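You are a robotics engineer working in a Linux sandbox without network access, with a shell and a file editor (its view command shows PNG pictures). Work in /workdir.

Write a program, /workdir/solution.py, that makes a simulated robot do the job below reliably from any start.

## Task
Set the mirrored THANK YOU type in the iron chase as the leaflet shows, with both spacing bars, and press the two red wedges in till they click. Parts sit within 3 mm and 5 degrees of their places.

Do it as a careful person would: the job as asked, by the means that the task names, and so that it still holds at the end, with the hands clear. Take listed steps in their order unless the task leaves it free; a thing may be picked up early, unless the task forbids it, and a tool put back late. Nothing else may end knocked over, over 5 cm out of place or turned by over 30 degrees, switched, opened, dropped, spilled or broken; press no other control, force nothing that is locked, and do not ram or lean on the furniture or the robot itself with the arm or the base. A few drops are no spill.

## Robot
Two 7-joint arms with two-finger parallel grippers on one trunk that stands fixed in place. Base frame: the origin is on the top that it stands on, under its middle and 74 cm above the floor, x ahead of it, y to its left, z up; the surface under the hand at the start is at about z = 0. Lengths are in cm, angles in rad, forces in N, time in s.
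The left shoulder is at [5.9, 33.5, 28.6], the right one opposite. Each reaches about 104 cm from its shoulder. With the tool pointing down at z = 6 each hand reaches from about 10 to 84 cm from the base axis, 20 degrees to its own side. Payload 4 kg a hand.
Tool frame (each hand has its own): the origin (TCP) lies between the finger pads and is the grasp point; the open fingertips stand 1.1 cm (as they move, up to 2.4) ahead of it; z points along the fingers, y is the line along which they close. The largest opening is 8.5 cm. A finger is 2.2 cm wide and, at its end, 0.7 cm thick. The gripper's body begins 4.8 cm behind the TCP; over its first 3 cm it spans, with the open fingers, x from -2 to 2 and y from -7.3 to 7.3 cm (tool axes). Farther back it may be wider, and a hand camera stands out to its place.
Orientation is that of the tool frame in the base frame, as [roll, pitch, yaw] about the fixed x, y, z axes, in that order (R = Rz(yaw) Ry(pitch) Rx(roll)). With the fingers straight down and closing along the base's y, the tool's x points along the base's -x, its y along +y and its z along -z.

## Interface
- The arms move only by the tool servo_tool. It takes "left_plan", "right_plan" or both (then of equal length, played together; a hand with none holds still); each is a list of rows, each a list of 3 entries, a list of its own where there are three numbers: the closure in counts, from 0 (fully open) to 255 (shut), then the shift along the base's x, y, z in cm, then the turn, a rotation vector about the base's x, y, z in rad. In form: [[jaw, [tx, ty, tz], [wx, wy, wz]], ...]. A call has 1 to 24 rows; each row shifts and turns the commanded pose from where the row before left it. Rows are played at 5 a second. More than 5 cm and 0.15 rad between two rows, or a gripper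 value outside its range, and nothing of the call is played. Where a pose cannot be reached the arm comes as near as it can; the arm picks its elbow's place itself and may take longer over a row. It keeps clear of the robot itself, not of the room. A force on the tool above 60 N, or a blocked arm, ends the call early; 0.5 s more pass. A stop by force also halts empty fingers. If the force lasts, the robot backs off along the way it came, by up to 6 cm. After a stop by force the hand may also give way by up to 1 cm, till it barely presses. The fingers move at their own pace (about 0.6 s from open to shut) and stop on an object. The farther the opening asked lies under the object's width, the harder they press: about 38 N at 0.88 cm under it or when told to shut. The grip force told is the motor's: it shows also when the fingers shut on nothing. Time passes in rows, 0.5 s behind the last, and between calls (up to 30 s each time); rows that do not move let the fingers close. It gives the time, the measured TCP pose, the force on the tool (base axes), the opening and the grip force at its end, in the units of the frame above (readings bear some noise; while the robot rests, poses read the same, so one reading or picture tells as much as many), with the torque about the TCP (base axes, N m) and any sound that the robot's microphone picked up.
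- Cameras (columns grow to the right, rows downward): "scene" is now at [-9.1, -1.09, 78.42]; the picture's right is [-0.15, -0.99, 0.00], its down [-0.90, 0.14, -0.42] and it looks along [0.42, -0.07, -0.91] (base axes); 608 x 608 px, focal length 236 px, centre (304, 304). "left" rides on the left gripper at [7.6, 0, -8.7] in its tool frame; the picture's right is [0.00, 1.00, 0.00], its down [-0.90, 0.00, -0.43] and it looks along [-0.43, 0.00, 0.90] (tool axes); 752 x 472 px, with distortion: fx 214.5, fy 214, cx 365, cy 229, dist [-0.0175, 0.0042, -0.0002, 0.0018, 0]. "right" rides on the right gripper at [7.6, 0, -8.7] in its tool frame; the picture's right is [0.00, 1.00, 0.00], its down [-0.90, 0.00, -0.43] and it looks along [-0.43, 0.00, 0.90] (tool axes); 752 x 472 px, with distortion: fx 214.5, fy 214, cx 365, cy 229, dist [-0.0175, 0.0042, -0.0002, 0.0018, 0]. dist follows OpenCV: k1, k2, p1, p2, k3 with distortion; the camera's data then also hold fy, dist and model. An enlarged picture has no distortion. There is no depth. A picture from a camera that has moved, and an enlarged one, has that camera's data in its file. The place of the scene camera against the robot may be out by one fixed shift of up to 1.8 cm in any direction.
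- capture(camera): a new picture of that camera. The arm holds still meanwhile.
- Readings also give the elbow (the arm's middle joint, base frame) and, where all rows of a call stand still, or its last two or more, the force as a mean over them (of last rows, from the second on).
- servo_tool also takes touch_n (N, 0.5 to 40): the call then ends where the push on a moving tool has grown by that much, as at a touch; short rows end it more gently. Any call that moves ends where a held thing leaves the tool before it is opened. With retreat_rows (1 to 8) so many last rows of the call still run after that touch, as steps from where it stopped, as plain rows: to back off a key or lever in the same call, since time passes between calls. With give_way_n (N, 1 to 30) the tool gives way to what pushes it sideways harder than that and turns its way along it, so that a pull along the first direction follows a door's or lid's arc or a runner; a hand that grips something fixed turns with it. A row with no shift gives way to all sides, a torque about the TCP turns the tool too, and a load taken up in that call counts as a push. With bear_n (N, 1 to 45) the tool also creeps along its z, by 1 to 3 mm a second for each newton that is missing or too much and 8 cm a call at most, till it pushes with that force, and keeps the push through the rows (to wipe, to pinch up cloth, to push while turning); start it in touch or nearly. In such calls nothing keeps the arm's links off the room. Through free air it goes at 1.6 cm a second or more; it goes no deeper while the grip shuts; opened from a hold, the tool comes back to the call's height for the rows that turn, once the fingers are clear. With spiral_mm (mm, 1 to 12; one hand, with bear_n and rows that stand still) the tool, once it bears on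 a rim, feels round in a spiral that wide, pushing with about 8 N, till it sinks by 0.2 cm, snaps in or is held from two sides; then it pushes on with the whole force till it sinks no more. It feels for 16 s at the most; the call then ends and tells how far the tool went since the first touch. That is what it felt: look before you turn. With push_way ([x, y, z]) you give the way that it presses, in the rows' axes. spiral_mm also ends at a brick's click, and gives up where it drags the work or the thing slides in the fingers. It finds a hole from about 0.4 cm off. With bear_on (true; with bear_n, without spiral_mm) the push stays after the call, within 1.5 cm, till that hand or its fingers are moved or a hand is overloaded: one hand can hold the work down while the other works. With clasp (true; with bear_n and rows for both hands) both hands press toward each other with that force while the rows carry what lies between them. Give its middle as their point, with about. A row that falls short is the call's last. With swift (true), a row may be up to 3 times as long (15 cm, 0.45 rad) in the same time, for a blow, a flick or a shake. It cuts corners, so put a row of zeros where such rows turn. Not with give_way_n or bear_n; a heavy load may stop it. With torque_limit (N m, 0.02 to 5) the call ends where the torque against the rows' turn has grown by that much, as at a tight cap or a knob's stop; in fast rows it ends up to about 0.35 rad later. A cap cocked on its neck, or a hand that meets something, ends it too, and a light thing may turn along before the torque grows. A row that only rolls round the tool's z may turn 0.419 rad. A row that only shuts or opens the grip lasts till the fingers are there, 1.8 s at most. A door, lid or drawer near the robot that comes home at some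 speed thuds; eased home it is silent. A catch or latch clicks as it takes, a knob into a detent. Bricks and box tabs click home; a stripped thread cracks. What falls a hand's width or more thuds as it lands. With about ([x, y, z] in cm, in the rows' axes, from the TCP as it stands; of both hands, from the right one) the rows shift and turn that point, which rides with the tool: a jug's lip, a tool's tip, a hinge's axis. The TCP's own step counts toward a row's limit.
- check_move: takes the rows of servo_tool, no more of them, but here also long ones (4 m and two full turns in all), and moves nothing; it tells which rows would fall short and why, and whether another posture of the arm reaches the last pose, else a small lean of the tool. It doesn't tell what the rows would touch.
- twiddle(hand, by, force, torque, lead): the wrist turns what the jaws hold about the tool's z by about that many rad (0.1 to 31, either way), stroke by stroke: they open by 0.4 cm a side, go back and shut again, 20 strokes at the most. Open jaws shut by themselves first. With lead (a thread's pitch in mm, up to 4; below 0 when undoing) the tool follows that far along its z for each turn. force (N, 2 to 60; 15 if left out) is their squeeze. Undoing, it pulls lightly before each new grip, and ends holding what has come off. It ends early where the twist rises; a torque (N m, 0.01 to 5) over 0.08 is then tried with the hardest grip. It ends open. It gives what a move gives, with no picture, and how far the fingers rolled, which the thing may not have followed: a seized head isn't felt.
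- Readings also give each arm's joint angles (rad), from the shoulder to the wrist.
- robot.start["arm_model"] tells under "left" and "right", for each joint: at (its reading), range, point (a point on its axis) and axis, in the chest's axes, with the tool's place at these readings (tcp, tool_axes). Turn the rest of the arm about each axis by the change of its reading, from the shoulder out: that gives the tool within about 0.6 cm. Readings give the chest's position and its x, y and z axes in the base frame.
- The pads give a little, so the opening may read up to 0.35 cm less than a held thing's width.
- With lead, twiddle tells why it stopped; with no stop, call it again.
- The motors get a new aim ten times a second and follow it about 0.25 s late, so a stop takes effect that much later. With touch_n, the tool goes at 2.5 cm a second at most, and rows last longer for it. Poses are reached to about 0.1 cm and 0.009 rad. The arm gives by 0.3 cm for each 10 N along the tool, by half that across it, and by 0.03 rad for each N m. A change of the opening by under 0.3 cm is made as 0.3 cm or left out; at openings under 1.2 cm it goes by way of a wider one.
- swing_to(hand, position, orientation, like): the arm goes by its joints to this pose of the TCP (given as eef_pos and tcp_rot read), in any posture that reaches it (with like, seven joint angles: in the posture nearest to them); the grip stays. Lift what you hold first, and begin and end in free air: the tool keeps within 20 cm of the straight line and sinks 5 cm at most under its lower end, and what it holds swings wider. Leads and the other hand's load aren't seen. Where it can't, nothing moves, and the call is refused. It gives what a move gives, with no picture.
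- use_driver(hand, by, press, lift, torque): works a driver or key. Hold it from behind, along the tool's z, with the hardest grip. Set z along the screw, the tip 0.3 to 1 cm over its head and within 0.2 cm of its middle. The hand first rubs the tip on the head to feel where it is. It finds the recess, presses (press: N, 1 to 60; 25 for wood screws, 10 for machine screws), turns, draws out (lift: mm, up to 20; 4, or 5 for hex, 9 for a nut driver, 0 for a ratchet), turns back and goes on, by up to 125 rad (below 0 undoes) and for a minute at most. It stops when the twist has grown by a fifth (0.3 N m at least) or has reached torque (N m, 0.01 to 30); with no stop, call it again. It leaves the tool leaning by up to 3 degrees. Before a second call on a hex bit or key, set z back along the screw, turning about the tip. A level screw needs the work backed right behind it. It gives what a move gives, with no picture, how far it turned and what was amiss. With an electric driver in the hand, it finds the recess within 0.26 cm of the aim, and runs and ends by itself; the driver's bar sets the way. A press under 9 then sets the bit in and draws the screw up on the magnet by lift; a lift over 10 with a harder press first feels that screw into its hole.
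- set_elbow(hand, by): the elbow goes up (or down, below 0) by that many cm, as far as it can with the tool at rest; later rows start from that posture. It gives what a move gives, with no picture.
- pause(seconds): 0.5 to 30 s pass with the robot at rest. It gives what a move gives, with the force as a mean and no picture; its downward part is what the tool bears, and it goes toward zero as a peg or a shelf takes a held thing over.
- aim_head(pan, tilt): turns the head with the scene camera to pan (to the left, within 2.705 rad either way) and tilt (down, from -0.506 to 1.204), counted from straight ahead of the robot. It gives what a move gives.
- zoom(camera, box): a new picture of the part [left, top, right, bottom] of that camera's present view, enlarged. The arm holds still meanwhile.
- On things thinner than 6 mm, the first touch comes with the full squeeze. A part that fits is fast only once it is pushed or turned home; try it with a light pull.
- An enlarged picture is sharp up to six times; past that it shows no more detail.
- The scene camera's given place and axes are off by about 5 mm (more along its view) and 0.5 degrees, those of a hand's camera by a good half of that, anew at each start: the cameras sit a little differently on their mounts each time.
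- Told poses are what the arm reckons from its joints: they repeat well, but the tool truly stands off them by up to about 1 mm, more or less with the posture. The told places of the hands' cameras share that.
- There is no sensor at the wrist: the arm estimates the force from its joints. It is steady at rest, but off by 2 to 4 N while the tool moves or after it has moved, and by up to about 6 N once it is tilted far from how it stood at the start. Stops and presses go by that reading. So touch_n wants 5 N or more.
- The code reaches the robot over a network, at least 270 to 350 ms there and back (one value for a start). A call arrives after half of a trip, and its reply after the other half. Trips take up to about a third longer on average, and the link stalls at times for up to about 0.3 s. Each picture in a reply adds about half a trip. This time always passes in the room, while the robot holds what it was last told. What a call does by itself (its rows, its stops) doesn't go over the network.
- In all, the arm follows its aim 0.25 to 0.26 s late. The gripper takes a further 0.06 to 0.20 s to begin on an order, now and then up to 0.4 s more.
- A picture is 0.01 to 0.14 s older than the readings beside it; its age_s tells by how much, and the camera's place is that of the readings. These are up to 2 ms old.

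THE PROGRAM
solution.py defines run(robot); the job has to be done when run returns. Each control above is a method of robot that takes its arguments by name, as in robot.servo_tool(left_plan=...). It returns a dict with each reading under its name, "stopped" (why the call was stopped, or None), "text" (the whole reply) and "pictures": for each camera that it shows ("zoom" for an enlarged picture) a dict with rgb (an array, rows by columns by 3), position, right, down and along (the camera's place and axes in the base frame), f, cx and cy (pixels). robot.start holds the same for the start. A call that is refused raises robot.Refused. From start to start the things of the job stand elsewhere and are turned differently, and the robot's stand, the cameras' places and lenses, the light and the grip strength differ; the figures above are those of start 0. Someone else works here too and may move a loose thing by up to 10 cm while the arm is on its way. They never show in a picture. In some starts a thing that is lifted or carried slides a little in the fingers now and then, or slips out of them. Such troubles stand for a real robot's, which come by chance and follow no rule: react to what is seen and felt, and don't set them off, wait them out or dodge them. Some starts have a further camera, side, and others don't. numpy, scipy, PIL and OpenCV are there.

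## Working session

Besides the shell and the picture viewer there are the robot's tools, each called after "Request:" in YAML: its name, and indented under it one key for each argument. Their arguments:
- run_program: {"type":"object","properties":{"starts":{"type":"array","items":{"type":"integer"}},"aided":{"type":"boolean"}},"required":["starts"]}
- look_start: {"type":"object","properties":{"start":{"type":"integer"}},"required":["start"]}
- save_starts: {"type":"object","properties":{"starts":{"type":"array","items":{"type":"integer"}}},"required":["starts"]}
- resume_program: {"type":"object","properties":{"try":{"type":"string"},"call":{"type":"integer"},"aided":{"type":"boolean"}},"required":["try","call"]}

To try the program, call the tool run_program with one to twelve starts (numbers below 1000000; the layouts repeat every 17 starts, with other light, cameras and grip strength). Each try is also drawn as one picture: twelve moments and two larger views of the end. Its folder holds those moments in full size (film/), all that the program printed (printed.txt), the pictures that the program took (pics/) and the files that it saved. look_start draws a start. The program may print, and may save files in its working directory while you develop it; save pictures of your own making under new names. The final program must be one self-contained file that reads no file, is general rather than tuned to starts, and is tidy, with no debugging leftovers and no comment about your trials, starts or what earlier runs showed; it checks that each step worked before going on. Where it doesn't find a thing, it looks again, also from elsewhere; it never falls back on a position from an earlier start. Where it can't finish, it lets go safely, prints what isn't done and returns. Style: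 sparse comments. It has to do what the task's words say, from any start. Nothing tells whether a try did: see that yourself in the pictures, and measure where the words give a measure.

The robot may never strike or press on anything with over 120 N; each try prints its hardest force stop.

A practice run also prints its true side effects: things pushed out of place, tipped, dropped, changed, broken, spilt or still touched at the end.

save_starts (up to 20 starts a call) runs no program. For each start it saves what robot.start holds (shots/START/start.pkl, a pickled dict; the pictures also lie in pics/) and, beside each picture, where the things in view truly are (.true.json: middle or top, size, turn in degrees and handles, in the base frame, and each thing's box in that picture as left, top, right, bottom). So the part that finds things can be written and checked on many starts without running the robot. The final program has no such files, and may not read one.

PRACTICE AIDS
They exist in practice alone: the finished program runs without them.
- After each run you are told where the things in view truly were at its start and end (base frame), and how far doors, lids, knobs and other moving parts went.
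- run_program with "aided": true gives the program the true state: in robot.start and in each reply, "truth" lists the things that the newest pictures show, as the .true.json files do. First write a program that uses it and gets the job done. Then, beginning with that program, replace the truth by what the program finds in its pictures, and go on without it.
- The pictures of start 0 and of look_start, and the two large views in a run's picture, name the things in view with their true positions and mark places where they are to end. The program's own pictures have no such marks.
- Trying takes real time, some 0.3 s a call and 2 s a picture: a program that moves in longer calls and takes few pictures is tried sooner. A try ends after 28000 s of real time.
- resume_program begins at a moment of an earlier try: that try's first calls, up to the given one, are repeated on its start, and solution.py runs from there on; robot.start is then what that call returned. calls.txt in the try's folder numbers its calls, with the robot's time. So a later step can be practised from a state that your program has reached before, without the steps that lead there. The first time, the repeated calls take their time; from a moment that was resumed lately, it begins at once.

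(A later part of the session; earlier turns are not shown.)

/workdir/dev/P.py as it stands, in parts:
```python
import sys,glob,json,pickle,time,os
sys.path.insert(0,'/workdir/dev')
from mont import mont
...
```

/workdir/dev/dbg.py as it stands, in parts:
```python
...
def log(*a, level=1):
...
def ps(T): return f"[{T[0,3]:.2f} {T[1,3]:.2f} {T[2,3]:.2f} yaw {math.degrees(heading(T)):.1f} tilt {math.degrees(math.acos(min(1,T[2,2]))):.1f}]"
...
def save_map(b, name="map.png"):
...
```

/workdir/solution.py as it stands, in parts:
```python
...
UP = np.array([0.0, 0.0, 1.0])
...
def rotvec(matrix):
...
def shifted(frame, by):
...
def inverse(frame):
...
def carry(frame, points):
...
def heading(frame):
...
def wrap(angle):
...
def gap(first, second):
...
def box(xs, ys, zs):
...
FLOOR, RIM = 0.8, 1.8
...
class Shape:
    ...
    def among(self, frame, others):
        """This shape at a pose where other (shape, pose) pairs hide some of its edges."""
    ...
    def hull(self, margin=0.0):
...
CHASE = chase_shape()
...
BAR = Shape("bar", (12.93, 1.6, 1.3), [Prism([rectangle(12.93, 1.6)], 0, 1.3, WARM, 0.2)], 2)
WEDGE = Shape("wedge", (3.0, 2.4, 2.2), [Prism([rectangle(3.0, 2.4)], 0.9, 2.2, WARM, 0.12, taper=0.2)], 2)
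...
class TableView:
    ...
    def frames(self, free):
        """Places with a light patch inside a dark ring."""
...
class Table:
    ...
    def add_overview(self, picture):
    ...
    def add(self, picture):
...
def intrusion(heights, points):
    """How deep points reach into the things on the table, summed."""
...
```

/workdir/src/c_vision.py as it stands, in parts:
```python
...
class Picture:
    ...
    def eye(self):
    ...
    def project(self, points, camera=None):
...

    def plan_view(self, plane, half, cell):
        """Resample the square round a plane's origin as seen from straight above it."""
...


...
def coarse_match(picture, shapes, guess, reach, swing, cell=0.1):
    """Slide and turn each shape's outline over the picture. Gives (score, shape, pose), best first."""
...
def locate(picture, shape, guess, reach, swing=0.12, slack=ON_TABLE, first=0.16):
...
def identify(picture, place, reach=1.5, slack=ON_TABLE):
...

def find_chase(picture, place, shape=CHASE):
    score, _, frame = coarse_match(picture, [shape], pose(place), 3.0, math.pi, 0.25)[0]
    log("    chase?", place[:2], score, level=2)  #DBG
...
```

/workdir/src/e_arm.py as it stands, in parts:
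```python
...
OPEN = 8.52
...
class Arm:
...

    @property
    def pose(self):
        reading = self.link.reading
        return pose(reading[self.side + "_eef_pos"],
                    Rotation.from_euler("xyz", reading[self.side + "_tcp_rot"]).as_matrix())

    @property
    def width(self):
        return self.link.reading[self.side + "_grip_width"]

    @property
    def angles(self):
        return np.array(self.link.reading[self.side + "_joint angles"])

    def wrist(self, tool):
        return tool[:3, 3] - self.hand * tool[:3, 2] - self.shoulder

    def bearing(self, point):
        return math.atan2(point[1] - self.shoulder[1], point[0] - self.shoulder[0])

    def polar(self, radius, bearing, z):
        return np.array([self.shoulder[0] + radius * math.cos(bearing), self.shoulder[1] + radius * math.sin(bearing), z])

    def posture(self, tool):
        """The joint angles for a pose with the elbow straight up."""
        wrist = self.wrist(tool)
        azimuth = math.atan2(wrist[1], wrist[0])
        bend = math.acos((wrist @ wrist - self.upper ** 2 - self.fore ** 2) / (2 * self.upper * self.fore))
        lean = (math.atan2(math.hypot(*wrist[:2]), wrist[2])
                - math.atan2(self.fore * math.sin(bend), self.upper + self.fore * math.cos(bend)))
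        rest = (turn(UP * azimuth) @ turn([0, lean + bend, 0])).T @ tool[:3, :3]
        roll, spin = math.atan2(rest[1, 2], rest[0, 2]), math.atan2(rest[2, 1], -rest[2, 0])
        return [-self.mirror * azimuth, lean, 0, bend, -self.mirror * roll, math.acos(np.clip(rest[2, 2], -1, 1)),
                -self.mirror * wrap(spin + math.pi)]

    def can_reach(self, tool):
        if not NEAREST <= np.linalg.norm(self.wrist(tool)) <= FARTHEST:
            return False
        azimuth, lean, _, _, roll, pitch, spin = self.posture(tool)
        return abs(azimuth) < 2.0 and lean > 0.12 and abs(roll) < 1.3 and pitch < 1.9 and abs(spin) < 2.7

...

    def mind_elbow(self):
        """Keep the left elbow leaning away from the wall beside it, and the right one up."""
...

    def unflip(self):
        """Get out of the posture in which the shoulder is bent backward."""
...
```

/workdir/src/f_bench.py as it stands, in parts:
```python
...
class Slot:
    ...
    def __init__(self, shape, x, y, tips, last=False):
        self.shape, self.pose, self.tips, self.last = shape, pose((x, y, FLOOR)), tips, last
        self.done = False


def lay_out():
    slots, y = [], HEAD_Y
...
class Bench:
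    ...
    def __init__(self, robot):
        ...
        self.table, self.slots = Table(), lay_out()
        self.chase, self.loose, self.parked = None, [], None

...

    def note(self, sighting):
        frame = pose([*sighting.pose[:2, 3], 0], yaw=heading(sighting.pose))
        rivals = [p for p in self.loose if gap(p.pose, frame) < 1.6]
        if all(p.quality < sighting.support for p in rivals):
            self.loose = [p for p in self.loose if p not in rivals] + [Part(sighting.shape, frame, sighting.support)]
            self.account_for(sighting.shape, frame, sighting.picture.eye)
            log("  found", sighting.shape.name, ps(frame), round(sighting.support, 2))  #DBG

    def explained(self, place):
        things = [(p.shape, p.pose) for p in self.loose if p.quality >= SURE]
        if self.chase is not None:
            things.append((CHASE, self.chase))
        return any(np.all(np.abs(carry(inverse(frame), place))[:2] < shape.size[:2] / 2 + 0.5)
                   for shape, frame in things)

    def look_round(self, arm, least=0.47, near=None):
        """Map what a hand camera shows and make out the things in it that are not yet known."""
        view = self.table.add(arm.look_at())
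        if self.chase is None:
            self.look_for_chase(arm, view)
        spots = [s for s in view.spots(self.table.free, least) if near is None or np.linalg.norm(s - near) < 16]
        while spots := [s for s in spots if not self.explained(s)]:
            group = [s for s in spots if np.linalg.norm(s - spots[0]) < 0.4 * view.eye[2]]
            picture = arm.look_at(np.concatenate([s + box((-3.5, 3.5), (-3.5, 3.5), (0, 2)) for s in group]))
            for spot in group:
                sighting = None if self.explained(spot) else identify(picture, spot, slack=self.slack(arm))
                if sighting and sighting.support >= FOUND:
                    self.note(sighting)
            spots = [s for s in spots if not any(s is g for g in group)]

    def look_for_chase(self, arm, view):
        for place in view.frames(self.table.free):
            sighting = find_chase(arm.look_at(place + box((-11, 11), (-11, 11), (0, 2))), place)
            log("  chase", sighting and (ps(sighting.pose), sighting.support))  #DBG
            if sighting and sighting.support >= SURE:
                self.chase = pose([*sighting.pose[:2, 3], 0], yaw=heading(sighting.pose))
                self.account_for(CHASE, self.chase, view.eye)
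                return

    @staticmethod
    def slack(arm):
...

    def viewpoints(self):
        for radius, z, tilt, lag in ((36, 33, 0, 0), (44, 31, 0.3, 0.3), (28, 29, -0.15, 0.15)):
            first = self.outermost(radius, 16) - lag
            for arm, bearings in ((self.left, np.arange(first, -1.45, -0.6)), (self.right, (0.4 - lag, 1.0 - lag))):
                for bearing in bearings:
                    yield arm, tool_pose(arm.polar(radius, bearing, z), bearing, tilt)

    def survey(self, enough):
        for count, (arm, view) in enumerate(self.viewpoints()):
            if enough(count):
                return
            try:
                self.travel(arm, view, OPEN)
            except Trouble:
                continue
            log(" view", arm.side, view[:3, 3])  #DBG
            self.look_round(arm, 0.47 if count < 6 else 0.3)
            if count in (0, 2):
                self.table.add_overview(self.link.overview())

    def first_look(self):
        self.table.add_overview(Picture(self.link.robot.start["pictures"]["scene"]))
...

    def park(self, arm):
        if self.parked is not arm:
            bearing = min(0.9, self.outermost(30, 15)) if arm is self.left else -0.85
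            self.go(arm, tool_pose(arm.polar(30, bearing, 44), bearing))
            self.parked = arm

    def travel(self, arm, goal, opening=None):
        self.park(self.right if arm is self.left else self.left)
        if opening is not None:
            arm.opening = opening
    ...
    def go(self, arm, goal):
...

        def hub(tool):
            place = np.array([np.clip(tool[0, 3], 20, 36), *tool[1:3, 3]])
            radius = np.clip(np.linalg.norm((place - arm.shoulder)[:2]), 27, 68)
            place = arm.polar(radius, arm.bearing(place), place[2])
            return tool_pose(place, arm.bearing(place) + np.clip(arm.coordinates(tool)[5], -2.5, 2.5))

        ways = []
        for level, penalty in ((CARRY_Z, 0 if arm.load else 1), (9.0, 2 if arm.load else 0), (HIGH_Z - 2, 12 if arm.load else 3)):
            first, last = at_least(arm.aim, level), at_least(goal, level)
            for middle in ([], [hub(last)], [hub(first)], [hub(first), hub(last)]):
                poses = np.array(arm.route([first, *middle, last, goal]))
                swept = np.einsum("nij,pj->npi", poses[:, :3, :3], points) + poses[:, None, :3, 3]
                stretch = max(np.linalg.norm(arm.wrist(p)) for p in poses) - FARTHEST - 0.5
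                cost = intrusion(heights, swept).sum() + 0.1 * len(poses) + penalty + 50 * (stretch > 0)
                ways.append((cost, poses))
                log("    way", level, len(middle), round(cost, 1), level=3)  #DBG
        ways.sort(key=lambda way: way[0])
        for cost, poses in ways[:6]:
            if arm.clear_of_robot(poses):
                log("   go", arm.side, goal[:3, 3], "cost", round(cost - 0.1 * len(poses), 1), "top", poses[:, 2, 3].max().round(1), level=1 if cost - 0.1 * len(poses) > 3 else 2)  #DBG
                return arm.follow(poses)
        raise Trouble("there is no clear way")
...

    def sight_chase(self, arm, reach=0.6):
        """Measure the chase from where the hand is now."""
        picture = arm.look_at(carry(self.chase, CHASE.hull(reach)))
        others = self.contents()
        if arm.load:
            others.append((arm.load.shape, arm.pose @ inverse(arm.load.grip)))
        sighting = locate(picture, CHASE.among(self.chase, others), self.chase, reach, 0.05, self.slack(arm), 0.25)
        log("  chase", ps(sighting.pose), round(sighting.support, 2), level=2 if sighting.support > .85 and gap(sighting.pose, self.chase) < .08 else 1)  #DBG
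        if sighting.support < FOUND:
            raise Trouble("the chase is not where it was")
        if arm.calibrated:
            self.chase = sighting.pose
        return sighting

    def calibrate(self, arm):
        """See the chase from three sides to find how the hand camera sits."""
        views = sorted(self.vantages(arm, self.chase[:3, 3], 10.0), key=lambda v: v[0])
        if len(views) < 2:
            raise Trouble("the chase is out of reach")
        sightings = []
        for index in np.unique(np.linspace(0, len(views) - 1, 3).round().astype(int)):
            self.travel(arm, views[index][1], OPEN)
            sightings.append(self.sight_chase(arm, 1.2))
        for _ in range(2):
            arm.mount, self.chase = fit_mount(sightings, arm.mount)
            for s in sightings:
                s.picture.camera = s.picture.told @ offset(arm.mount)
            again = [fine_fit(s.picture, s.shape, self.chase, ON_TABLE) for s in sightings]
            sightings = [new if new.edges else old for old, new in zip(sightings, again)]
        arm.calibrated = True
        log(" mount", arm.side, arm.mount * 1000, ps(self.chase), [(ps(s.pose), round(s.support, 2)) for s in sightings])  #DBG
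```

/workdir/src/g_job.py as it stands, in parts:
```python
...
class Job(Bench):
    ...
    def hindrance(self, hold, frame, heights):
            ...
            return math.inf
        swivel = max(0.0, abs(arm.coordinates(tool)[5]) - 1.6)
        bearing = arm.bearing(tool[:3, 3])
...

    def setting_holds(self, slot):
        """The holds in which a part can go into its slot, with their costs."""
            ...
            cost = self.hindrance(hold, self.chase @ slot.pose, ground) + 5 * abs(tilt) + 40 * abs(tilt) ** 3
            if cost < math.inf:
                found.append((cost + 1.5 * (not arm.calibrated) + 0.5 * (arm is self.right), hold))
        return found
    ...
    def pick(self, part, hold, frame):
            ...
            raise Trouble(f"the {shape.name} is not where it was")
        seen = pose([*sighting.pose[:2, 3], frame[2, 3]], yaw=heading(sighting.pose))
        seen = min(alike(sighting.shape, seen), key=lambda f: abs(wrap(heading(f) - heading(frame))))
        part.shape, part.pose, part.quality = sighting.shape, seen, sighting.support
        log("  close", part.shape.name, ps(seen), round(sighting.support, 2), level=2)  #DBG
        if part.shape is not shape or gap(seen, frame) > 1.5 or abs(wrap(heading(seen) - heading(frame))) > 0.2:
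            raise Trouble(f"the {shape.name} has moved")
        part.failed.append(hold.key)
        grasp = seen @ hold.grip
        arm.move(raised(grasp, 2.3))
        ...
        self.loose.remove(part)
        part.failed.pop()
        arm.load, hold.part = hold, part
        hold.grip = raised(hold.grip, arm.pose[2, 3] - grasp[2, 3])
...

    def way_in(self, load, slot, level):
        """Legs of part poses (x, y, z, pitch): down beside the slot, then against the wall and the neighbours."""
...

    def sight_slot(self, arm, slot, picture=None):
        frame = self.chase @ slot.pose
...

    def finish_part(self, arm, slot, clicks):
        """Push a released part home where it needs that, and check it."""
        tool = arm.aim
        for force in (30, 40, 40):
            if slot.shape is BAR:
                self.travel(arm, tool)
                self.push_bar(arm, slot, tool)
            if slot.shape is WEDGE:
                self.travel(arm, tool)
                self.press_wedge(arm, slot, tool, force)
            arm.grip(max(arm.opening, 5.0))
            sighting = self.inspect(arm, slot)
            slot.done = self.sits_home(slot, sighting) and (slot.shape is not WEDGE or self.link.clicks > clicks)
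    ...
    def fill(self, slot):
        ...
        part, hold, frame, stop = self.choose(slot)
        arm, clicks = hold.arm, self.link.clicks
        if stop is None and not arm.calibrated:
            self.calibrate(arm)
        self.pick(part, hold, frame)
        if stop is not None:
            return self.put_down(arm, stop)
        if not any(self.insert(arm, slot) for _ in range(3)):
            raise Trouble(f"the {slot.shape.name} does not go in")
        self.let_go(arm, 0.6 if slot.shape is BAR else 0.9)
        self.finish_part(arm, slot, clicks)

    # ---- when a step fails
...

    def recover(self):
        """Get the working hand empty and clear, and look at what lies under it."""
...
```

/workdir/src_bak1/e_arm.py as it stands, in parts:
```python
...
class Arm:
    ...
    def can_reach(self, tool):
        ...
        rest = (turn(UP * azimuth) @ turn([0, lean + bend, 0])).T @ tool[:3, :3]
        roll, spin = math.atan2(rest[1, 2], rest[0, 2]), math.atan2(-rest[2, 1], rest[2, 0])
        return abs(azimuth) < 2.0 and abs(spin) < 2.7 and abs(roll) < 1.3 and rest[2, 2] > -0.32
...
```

```bash
cd /workdir && cat > dev/ed.py <<'E'
def sub(f, old, new, n=1):
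    f='/workdir/src/'+f
    s=open(f).read()
    assert s.count(old)>=1, (f, old)
    assert n!=1 or s.count(old)==1, (f, old, s.count(old))
    open(f,'w').write(s.replace(old,new))
def between(f, a, b, new):
    f='/workdir/src/'+f
    s=open(f).read()
    assert s.count(a)==1,(a,s.count(a))
    i=s.index(a); j=s.index(b,i) if b else len(s)
    open(f,'w').write(s[:i]+new+s[j:])
E
python3 - <<'E'
import sys; sys.path.insert(0,'/workdir/dev')
from ed import *
f='e_arm.py'
between(f,"    def mind_elbow(self):","    def unflip(self):",'''    def elbow(self):
        """How far the elbow stands left of and above the line from shoulder to wrist, and how level that line is."""
        wrist = self.wrist(self.pose)
        axis = wrist / np.linalg.norm(wrist)
        level = math.hypot(*axis[:2])
        side = np.cross(UP, axis) / level
        elbow = np.array(self.link.reading[self.side + "_elbow"]) - self.shoulder
        return elbow @ side, elbow @ np.cross(axis, side), level

    def mind_elbow(self):
        """Keep the left elbow leaning away from the wall beside it, and the right one up."""
        across, over, level = self.elbow()
        by = 0.0
        if self.side == "left" and across < 0:
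            if abs(math.atan2(across, over) - LEFT_SWIVEL) > 0.14:
                by = level * (math.hypot(across, over) * math.cos(LEFT_SWIVEL) - over)
        elif abs(across) > 8:
            by = 30.0
        if abs(by) >= 0.5:
            with contextlib.suppress(Trouble):
                self.link.call("set_elbow", hand=self.side, by=round(by, 1))
            log("   elbow", round(across, 1), "by", round(by, 1), self.link.reading[self.side + "_elbow"], self.angles, level=2)  #DBG

    def tuck_elbow(self):
        """Turn the hand till the elbow has come over to the right."""
        for _ in range(3):
            if self.elbow()[0] > -2:
                self.sweep(np.array(self.route([self.aim @ pose(yaw=-0.8)])))

''')

f='f_bench.py'
sub(f,'''        self.done = False
''','''        self.done, self.failed = False, []
''')
sub(f,'''def lay_out():''','''def within(shape, frame, place):
    return bool(np.all(np.abs(carry(inverse(frame), place))[:2] < shape.size[:2] / 2 + 0.4))


def laid_flat(frame, z=0.0):
    return pose([*frame[:2, 3], z], yaw=heading(frame))


def lay_out():''')
between(f,"    def note(self, sighting):","    @staticmethod",'''    def note(self, sighting):
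        frame = laid_flat(sighting.pose)
        rivals = [p for p in self.loose
                  if within(p.shape, p.pose, frame[:3, 3]) or within(sighting.shape, frame, p.pose[:3, 3])]
        if all(p.quality < sighting.support for p in rivals):
            self.loose = [p for p in self.loose if p not in rivals] + [Part(sighting.shape, frame, sighting.support)]
            self.account_for(sighting.shape, frame, sighting.picture.eye)
            log("  found", sighting.shape.name, ps(frame), round(sighting.support, 2))  #DBG

    def explained(self, place):
        things = [(p.shape, p.pose) for p in self.loose if p.quality >= SURE]
        if self.chase is not None:
            things.append((CHASE, self.chase))
        return any(within(shape, frame, place) for shape, frame in things)

    def look_round(self, arm, least=0.47, near=None):
        """Map what a hand camera shows and make out the things in it that are not yet known."""
        view = self.table.add(arm.look_at())
        if self.chase is None:
            self.look_for_chase(arm, view)
        spots = [s for s in view.spots(self.table.free, least) if near is None or np.linalg.norm(s - near) < 16]
        while (spots := [s for s in spots if not self.explained(s)]) and (near is not None or self.lacking(SURE)):
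            group = [s for s in spots if np.linalg.norm(s - spots[0]) < 0.4 * view.eye[2]]
            picture = arm.look_at(np.concatenate([s + box((-3.5, 3.5), (-3.5, 3.5), (0, 2)) for s in group]))
            for spot in (s for s in group if not self.explained(s)):
                sighting = identify(picture, spot, slack=self.slack(arm))
                if sighting and sighting.shape is BAR and not picture.holds(carry(sighting.pose, BAR.hull(3.0))):
                    if sighting.support >= 0.25 and BAR in self.lacking(SURE):
                        whole = arm.look_at(spot + box((-13, 13), (-13, 13), (0,)))
                        sighting = identify(whole, sighting.pose[:3, 3] * [1, 1, 0], slack=self.slack(arm))
                if sighting and sighting.support >= FOUND:
                    self.note(sighting)
            spots = [s for s in spots if not any(s is g for g in group)]

    def look_for_chase(self, arm, view):
        for place in view.frames(self.table.free):
            sighting = find_chase(arm.look_at(place + box((-11, 11), (-11, 11), (0, 2))), place)
            log("  chase", sighting and (ps(sighting.pose), sighting.support))  #DBG
            if sighting and sighting.support >= FOUND + 0.05:
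                self.chase = laid_flat(sighting.pose)
                self.account_for(CHASE, self.chase, view.eye)
                return

''')
between(f,"    def viewpoints(self):","    def first_look(self):",'''    def viewpoints(self):
        for radius, z, tilt, lag in ((40, 33, 0, 0), (49, 31, 0.3, 0.3), (31, 30, -0.25, 0.15)):
            first = self.outermost(radius, 16) - lag
            for arm, bearings in ((self.left, np.arange(first, -1.45, -0.55)), (self.right, (0.4 - lag, 1.0 - lag))):
                for bearing in bearings:
                    yield arm, arm.eased(tool_pose(arm.polar(radius, bearing, z), bearing, tilt))

    def survey(self, enough):
        for count, (arm, view) in enumerate(self.viewpoints()):
            if enough(count):
                return
            with contextlib.suppress(Trouble):
                self.travel(arm, view, OPEN)
                log(" view", arm.side, view[:3, 3])  #DBG
                self.look_round(arm, 0.47 if count < 6 else 0.3)
                if count in (0, 2):
                    self.table.add_overview(self.link.overview())
                if count == 0 and arm is self.left:
                    arm.tuck_elbow()

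''')
between(f,"    def park(self, arm):","    def travel(",'''    def park(self, arm):
        if self.parked is not arm:
            bearing = min(0.9, self.outermost(41, 16)) if arm is self.left else -0.6
            self.go(arm, arm.eased(tool_pose(arm.polar(41, bearing, 42), bearing)))
            if arm is self.right:
                arm.unflip()
            self.parked = arm

''')
between(f,"        def hub(tool):","        ways.sort(",'''        def hub(tool):
            place = np.array([np.clip(tool[0, 3], 20, 36), *tool[1:3, 3]])
            bearing, spin = arm.bearing(place), np.clip(arm.coordinates(tool)[5], -2.5, 2.5)
            radius = min(np.linalg.norm((place - arm.shoulder)[:2]), 68)
            return arm.eased(tool_pose(arm.polar(radius, bearing, place[2]), bearing + spin))

        ways = []
        for level, penalty in zip((CARRY_Z, 9.0, HIGH_Z - 2), (0, 2, 12) if arm.load else (1, 0, 3)):
            out, back = [at_least(arm.aim, min(level, 9.0))], [at_least(goal, min(level, 9.0)), goal]
            if level > 9:
                out, back = out + [arm.eased(at_least(arm.aim, level))], [arm.eased(at_least(goal, level))] + back
            for middle in ([], [hub(back[0])], [hub(out[-1])], [hub(out[-1]), hub(back[0])]):
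                poses = np.array(arm.route(out + middle + back))
                swept = np.einsum("nij,pj->npi", poses[:, :3, :3], points) + poses[:, None, :3, 3]
                stretch = max(np.linalg.norm(arm.wrist(p)) for p in poses) - FARTHEST - 0.5
                cost = intrusion(heights, swept).sum() + 0.1 * len(poses) + penalty + 50 * (stretch > 0)
                ways.append((cost, poses))
''')
sub(f,"return arm.follow(poses)","return arm.sweep(poses)")
between(f,"    def sight_chase(","    def calibrate(",'''    def sight_chase(self, arm, reach=0.6):
        """Measure the chase from where the hand is now."""
        others = self.contents()
        if arm.load:
            others.append((arm.load.shape, arm.pose @ inverse(arm.load.grip)))
        shape = CHASE.among(self.chase, others)
        picture = arm.look_at(carry(self.chase, CHASE.hull(reach)))
        sighting = locate(picture, shape, self.chase, reach, 0.05, self.slack(arm), 0.25)
        stayed = np.abs(carry(inverse(self.chase) @ sighting.pose, CHASE.corners) - CHASE.corners)[:, :2].max() < 0.3
        log("  chase", ps(sighting.pose), round(sighting.support, 2), level=2 if sighting.support > .6 and gap(sighting.pose, self.chase) < .1 else 1)  #DBG
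        self.astray = sighting.support < (0.45 if stayed or not arm.calibrated else FOUND)
        if self.astray:
            raise Trouble("the chase is not where it was")
        if arm.calibrated:
            self.chase = between(self.chase, sighting.pose, np.clip(2 * sighting.support - 1, 0.2, 0.7) if stayed else 1)
        return sighting

    def find_chase_again(self, arm):
        """Look for the chase from above, near where it stood."""
        place = self.chase[:3, 3]
        for _, view in self.vantages(arm, place, 18.0)[:3]:
            self.travel(arm, view, OPEN)
            picture = arm.look_at(place + box((-20, 20), (-20, 20), (0,)))
            sighting = find_chase(picture, place, CHASE.among(self.chase, self.contents()), 11.0)
            log("  chase again", sighting and (ps(sighting.pose), sighting.support))  #DBG
            if sighting and sighting.support >= FOUND:
                self.chase, self.astray = laid_flat(sighting.pose), False
                return

''')
sub(f,"self.chase, self.loose, self.parked = None, [], None","self.chase, self.astray, self.loose, self.parked = None, False, [], None")
sub(f,'''        for _ in range(2):
            arm.mount, self.chase''','''        sightings = [s for s in sightings if s.edges]
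        for _ in range(2):
            arm.mount, self.chase''') if False else None

f='c_vision.py'
sub(f,'''def find_chase(picture, place, shape=CHASE):
    score, _, frame = coarse_match(picture, [shape], pose(place), 3.0, math.pi, 0.25)[0]''','''def find_chase(picture, place, shape=CHASE, reach=3.0):
    score, _, frame = coarse_match(picture, [shape], pose(place), reach, math.pi, 0.25)[0]''')
sub(f,'''    def plan_view(self''','''    def holds(self, points):
        pixels = self.project(points)
        return bool(np.all((pixels >= 0) & (pixels < self.size)))

    def plan_view(self''')

f='g_job.py'
between(f,"        swivel = max(0.0, abs(arm.coordinates(tool)[5]) - 1.6)","    def setting_holds",'''        twist = max(0.0, abs(arm.coordinates(tool)[5]) - 1.6)
        return intrusion(heights, carry(tool, hand_points(hold.opening))) + 1.5 * twist

''')
sub(f,'''            if cost < math.inf:
                found.append((cost + 1.5 * (not arm.calibrated) + 0.5 * (arm is self.right), hold))''','''            cost += 1.5 * (not arm.calibrated) + 0.5 * (arm is self.right) + 3 * slot.failed.count(hold.key)
            if cost < math.inf:
                found.append((cost, hold))''')
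sub(f,'''        seen = pose([*sighting.pose[:2, 3], frame[2, 3]], yaw=heading(sighting.pose))
        seen = min(alike(sighting.shape, seen), key=lambda f: abs(wrap(heading(f) - heading(frame))))
''','''        seen = min(alike(sighting.shape, laid_flat(sighting.pose, frame[2, 3])),
                   key=lambda f: abs(wrap(heading(f) - heading(frame))))
''')
sub(f,'''            raise Trouble(f"the {shape.name} has moved")
        part.failed.append(hold.key)
''','''            part.failed = []
            raise Trouble(f"the {shape.name} has moved")
''')
sub(f,'''        part.failed.pop()
''','')
between(f,"    def way_in(","    def sight_slot(",'''    def way_in(self, load, slot, level, attempt):
        """Legs of part poses (x, y, z, pitch): down beside the slot, then against the wall and the neighbours."""
        press = 0.22 + 0.08 * attempt
        if slot.shape in (BAR, WEDGE):
            y, pitch = (-BAR_GAP, 0.07) if slot.shape is BAR else (-0.07, 0.18)
            tools = {side: self.tool_at(load, slot, 0, y, RIM, pitch * side) for side in (-1, 1)}
            sides = [s for s in sorted(tools, key=lambda s: tools[s][2, 2]) if load.arm.can_reach(tools[s])] or [1]
            side = sides[attempt % len(sides)]
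            return ([(-0.35 * side, y, RIM + 0.8, pitch * side), (-0.35 * side, y, RIM, pitch * side)],
                    [(press * side, y, RIM, pitch * side)],
                    [(press * side, y, RIM - 0.3), (0.15 * side, y, level), (0, y, level)])
        aside = 1.0 + 0.4 * attempt
        if slot.last:
            return ([(aside, -0.4, RIM + 0.35)], [(-press, -0.4, RIM + 0.35)], [(-press, -0.4, level)],
                    [(-0.1, 0.18, level), (0, 0.05, level)])
        return [(aside, -0.4, level)], [(-press, -0.4, level), (-0.18, 0.18, level), (-0.05, 0.05, level)]

    def insert(self, arm, slot, attempt):
        """Bring the held part into the chase. Gives whether it is in."""
        load = arm.load
        first = self.way_in(load, slot, FLOOR, attempt)[0][0]
        self.travel(arm, self.tool_at(load, slot, *first[:2], CARRY_Z))
        self.sight_load(arm)
        self.sight_chase(arm)
        level = max(FLOOR + 0.12, slot.tips - load.tips)
        hover = self.tool_at(load, slot, *first[:2], CARRY_Z - 0.5)
        if level > RIM - 0.35 or np.linalg.norm(rotvec(hover[:3, :3] @ arm.aim[:3, :3].T)) > 0.3:
            raise Trouble(f"the {slot.shape.name} has slid too far in the fingers")
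        arm.move(hover)
        for count, leg in enumerate(self.way_in(load, slot, level, attempt)):
            touched = arm.feel(*(self.tool_at(load, slot, *place) for place in leg), step=0.4, force=12 if count else 7)
            height = (arm.pose @ inverse(load.grip))[2, 3]
            off = inverse(self.chase @ slot.pose) @ arm.pose @ inverse(load.grip)  #DBG
            log("  leg", np.array(leg[-1]), "at", off[:3, 3] + [0, 0, FLOOR], arm.link.reading[arm.side + "_force"], level=1 if touched else 2)  #DBG
            if touched and height > max(leg[-1][2] + 0.25, FLOOR + 0.55):
                log("TROUBLE caught")  #DBG
                arm.feel(self.tool_at(load, slot, 0.4 * first[0], first[1], height + 0.7), force=15)
                return False
        feet = carry(self.sight_load(arm, [(CHASE, self.chase)] + self.contents()), slot.shape.corners[::2])
        log("  seat", ps(inverse(self.chase @ slot.pose) @ arm.pose @ inverse(load.grip)), feet[:, 2], level=2)  #DBG
        return feet[:, 2].max() < RIM - 0.15

    def shut_fingers(self, slot, x, y, z, tool):
        """A pose of the shut hand, turned like a given one, with its lowest edge at a place near the slot."""
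        tips = carry(pose(axes=tool[:3, :3]), fingertips(0))
        lowest = np.average(tips, 0, np.exp((tips[:, 2].min() - tips[:, 2]) / 0.08))
        return pose(carry(self.chase, (slot.pose[0, 3] + x, slot.pose[1, 3] + y, z)) - [*lowest[:2], tips[:, 2].min()],
                    tool[:3, :3])

    def push_bar(self, arm, slot, tool):
        """Slide the bar home with the shut fingers, which may have to ride just over the rim."""
        behind, height = -(BAR.size[1] / 2 + 0.75), RIM - 0.5
        arm.opening = 0
        arm.move(self.shut_fingers(slot, 0, behind - BAR_GAP - 0.5, 3.6, tool))
        arm.grip(0)
        low = self.shut_fingers(slot, 0, behind - BAR_GAP - 0.5, height, tool)
        arm.feel(low, step=0.3)
        rise = arm.pose[2, 3] + 0.1 - low[2, 3]
        log("  pusher at", height + rise, arm.link.reading[arm.side + "_force"], level=2)  #DBG
        if height + rise < FLOOR + BAR.height - 0.05:
            arm.move(raised(low, rise))
            arm.feel(self.shut_fingers(slot, 0, behind + 0.3, height + rise, tool), step=0.3, force=9)
            log("  pushed", carry(inverse(self.chase @ slot.pose), arm.pose[:3, 3]), arm.link.reading[arm.side + "_force"], level=2)  #DBG
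            arm.move(raised(shifted(arm.aim, -0.6 * self.chase[:3, 1]), 0.5))
        arm.move(raised(arm.aim, 2.0), tool, step=1.5)

    def press_wedge(self, arm, slot, tool, force):
        top = FLOOR + WEDGE.height
        arm.opening = 0
        arm.move(self.shut_fingers(slot, 0, 0, top + 1.5, tool))
        arm.grip(0)
        arm.feel(self.shut_fingers(slot, 0, 0, top - 2.0, tool), step=0.2, force=force)
        log("  pressed", round(carry(arm.pose, fingertips(0))[:, 2].min() - top, 2), arm.link.reading[arm.side + "_force"])  #DBG
        arm.move(tool, step=1.5)

    def pusher(self, arm, slot):
        """The best pose for the empty hand over a slot, with little turning from where it is."""
        options = [(cost, raised(self.chase @ slot.pose @ hold.grip, LOOK_RISE))
                   for cost, hold in self.setting_holds(slot) if hold.arm is arm]
        return min(options, key=lambda o: o[0] + 0.5 * np.linalg.norm(rotvec(o[1][:3, :3] @ arm.aim[:3, :3].T)),
                   default=(0, arm.aim))[1]

''')
between(f,"    def finish_part(","            sighting = self.inspect(arm, slot)",'''    def finish_part(self, arm, slot, clicks):
        """Push a released part home where it needs that, and check it."""
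        for force in (32, 40, 40):
            if slot.shape in (BAR, WEDGE):
                tool = self.pusher(arm, slot)
                self.travel(arm, tool)
                if slot.shape is BAR:
                    self.push_bar(arm, slot, tool)
                else:
                    self.press_wedge(arm, slot, tool, force)
            arm.grip(max(arm.opening, 5.0))
''')
between(f,"        arm, clicks = hold.arm, self.link.clicks","        self.let_go(arm, 0.6 if",'''        arm, clicks = hold.arm, self.link.clicks
        part.failed.append(hold.key)
        if stop is None and not arm.calibrated:
            self.calibrate(arm)
        self.pick(part, hold, frame)
        if stop is not None:
            return self.put_down(arm, stop)
        if not any(self.insert(arm, slot, attempt) for attempt in range(3)):
            slot.failed.append(hold.key)
            raise Trouble(f"the {slot.shape.name} does not go in")
''')
between(f,"    def recover(self):",None,'''    @property
    def working(self):
        return self.right if self.parked is self.left else self.left

    def recover(self):
        """Get the working hand empty and clear, and look at what lies under it."""
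        arm = self.working
        if arm.load and arm.width < arm.load.width - 0.5:
            arm.load = None
        if arm.load:
            self.put_aside(arm)
        else:
            place = arm.aim[:3, 3] * [1, 1, 0]
            arm.grip(max(arm.opening, arm.width + 0.8))
            arm.move(raised(arm.aim, max(0.5, 9 - arm.aim[2, 3])), step=1.5)
            for _, view in self.vantages(arm, place, 16.0)[:1]:
                self.travel(arm, view, OPEN)
            self.look_round(arm, 0.3, place)
        if self.astray:
            self.find_chase_again(arm)

    def work_on(self, slot):
        reason = ""
        for _ in range(8):
            try:
                self.fill(slot)
            except Trouble as trouble:
                log("TROUBLE", trouble)  #DBG
                reason = str(trouble)
                for _ in range(3):
                    with contextlib.suppress(Trouble):
                        self.recover()
                        break
                    log("TROUBLE in recovery")  #DBG
            if slot.done:
                return
        raise Trouble(reason)

    def check_all(self):
        """Look at the whole chase; a part that seems out of place gets a closer look."""
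        arm = self.working
        for _, view in self.vantages(arm, self.chase[:3, 3], 10.0)[:1]:
            self.travel(arm, view, OPEN)
        picture = self.sight_chase(arm).picture
        for slot in [s for s in self.slots if not self.sits_home(s, self.sight_slot(arm, s, picture))]:
            slot.done = self.sits_home(slot, self.inspect(arm, slot))

    def do(self):
        self.first_look()
        save_map(self)  #DBG
        if self.chase is None:
            raise Trouble("the chase was not found")
        for slot in self.slots:
            self.work_on(slot)
        self.check_all()

    def withdraw(self):
        """Put down what is still held and take the hand away."""
        arm = self.working
        if arm.load:
            with contextlib.suppress(Trouble):
                self.put_aside(arm)
        if arm.load:
            with contextlib.suppress(Trouble):
                arm.feel(raised(arm.aim, -arm.aim[2, 3]))
                self.let_go(arm, 1.3)
        with contextlib.suppress(Trouble):
            self.park(arm)


def run(robot):
    job = Job(robot)
    try:
        job.do()
    except Trouble as trouble:
        print(f"Stopped: {trouble}.")
    finally:
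        job.withdraw()
    undone = [slot.shape.name for slot in job.slots if not slot.done]
    print(f"Not set: {', '.join(undone)}." if undone else "The type is set and both wedges have clicked.")
    log("END", undone)  #DBG
''')
E
cat src/*.py dev/dbg.py > solution.py; python3 -m pyflakes solution.py 2>&1 | head; python3 -c "
import ast;ast.parse(open('/workdir/solution.py').read())"
```

```text
python3.13: No module named pyflakes
```

```bash
cd /workdir && python3 - <<'E'
import sys; sys.path.insert(0,'/workdir/dev')
from ed import *
sub('e_arm.py','''math.atan2(rest[2, 1], -rest[2, 0])''','''math.atan2(-rest[2, 1], rest[2, 0])''')
sub('e_arm.py','''math.acos(np.clip(rest[2, 2], -1, 1)),
                -self.mirror * wrap(spin + math.pi)]''','''math.acos(np.clip(rest[2, 2], -1, 1)),
                self.mirror * spin]''')
E
cat > dev/b.sh <<'E'
#!/bin/bash
cd /workdir; cat src/*.py dev/dbg.py > solution.py; python3 -c "
import ast;ast.parse(open('/workdir/solution.py').read())"
E
chmod +x dev/b.sh; dev/b.sh
```

```text
(no output)
```

Request:
run_program:
  starts: [5,8]

```text
start 5: the program ran to its end; ended at 319 s after 240 calls; force stops 0; side effects: none; picture: runs/015_start5/film.png
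truly, at the start (base frame, cm): iron chase middle [16.4, -18.2, 0.9], turned 88.0 degrees; letter t block middle [40.8, -30.8, 1.2], turned 62.0 degrees; letter h block middle [41.6, -5.9, 1.2], turned 165.0 degrees; letter a block middle [32.7, -17.4, 1.2], turned 175.0 degrees; letter n block middle [24.8, 2.1, 1.2], turned -8.0 degrees; letter k block middle [14.1, 13.7, 1.2], turned 69.0 degrees; star block middle [46.9, 3.4, 1.2], turned 134.0 degrees; letter y block middle [24.9, -5.7, 1.2], turned 115.0 degrees; letter o block middle [40.0, 5.1, 1.2], turned -131.0 degrees; letter u block middle [44.6, -18.0, 1.2], turned 133.0 degrees; heart block middle [27.8, 29.8, 1.2], turned -147.0 degrees; spacing bar middle [29.1, 15.0, 0.7], turned -152.0 degrees; spacing bar middle [44.9, 19.2, 0.7], turned 69.0 degrees; red wedge middle [23.2, -31.5, 1.1], turned -118.0 degrees; red wedge middle [39.0, -22.1, 1.1], turned 142.0 degrees; stamp handle middle [42.0, -39.0, 3.8], turned 90.0 degrees
truly, at the end (base frame, cm): iron chase middle [16.4, -18.2, 0.9], turned 88.0 degrees; letter t block middle [40.8, -30.8, 1.2], turned 62.0 degrees; letter h block middle [41.6, -5.9, 1.2], turned 165.0 degrees; letter a block middle [32.7, -17.4, 1.2], turned 175.0 degrees; letter n block middle [24.8, 2.1, 1.2], turned -8.0 degrees; letter k block middle [16.9, -2.1, 1.2], turned 43.0 degrees; star block middle [46.9, 3.4, 1.2], turned 134.0 degrees; letter y block middle [24.9, -5.7, 1.2], turned 115.0 degrees; letter o block middle [40.0, 5.1, 1.2], turned -131.0 degrees; letter u block middle [44.6, -18.0, 1.2], turned 133.0 degrees; heart block middle [27.8, 29.8, 1.2], turned -147.0 degrees; spacing bar middle [29.1, 15.0, 0.7], turned -152.0 degrees; spacing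 bar middle [44.9, 19.2, 0.7], turned 69.0 degrees; red wedge middle [23.2, -31.5, 1.1], turned -118.0 degrees; red wedge middle [39.0, -22.1, 1.1], turned 142.0 degrees; stamp handle middle [42.0, -50.0, 3.8], turned 90.0 degrees
Stopped: there is no clear way.
Not set: K, N, A, H, T, bar, heart, U, O, Y, star, bar, wedge, wedge.
 319.1  END ['K', 'N', 'A', 'H', 'T', 'bar', 'heart', 'U', 'O', 'Y', 'star', 'bar', 'wedge', 'wedge']

start 8: the program ran to its end; ended at 938 s after 589 calls; force stops 0; side effects: none; picture: runs/015_start8/film.png
truly, at the start (base frame, cm): iron chase middle [29.0, 38.6, 0.9], turned -95.0 degrees; letter t block middle [33.0, 19.7, 1.2], turned -118.0 degrees; letter h block middle [12.0, 41.6, 1.2], turned 141.0 degrees; letter a block middle [26.3, 25.8, 1.2], turned 88.0 degrees; letter n block middle [44.2, 51.6, 1.2], turned 52.0 degrees; letter k block middle [20.5, 55.7, 1.2], turned -13.0 degrees; star block middle [17.6, 72.3, 1.2], turned 167.0 degrees; letter y block middle [23.9, 13.8, 1.2], turned 14.0 degrees; letter o block middle [35.1, 54.8, 1.2], turned -128.0 degrees; letter u block middle [20.2, 19.6, 1.2], turned 130.0 degrees; heart block middle [31.7, 69.2, 1.2], turned 97.0 degrees; spacing bar middle [31.0, 79.9, 0.7], turned -118.0 degrees; spacing bar middle [41.9, 65.4, 0.7], turned 107.0 degrees; red wedge middle [40.4, 20.9, 1.1], turned -48.0 degrees; red wedge middle [43.6, 31.8, 1.1], turned -56.0 degrees; stamp handle middle [37.0, 0.5, 3.8], turned 90.0 degrees
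truly, at the end (base frame, cm): iron chase middle [29.0, 38.6, 0.9], turned -95.0 degrees; letter t block middle [33.1, 33.0, 2.0], turned -95.0 degrees; letter h block middle [33.4, 35.4, 2.0], turned -95.0 degrees; letter a block middle [33.6, 38.2, 2.0], turned -95.0 degrees; letter n block middle [33.9, 40.9, 2.0], turned 85.0 degrees; letter k block middle [34.1, 43.5, 2.0], turned -95.0 degrees; star block middle [28.2, 33.4, 2.0], turned -95.0 degrees; letter y block middle [28.4, 36.1, 2.0], turned -95.0 degrees; letter o block middle [28.6, 38.8, 2.0], turned -95.0 degrees; letter u block middle [28.9, 41.3, 2.0], turned -95.0 degrees; heart block middle [29.1, 43.8, 2.0], turned -95.0 degrees; spacing bar middle [26.1, 38.8, 1.5], turned -95.0 degrees; spacing bar middle [31.1, 38.4, 1.5], turned 85.0 degrees; red wedge middle [24.3, 42.5, 1.9], turned 85.0 degrees; red wedge middle [23.7, 35.6, 1.9], turned 85.0 degrees; label feeder middle [38.1, -75.5, 3.8], turned -90.0 degrees
The type is set and both wedges have clicked.
 937.6  END []
```

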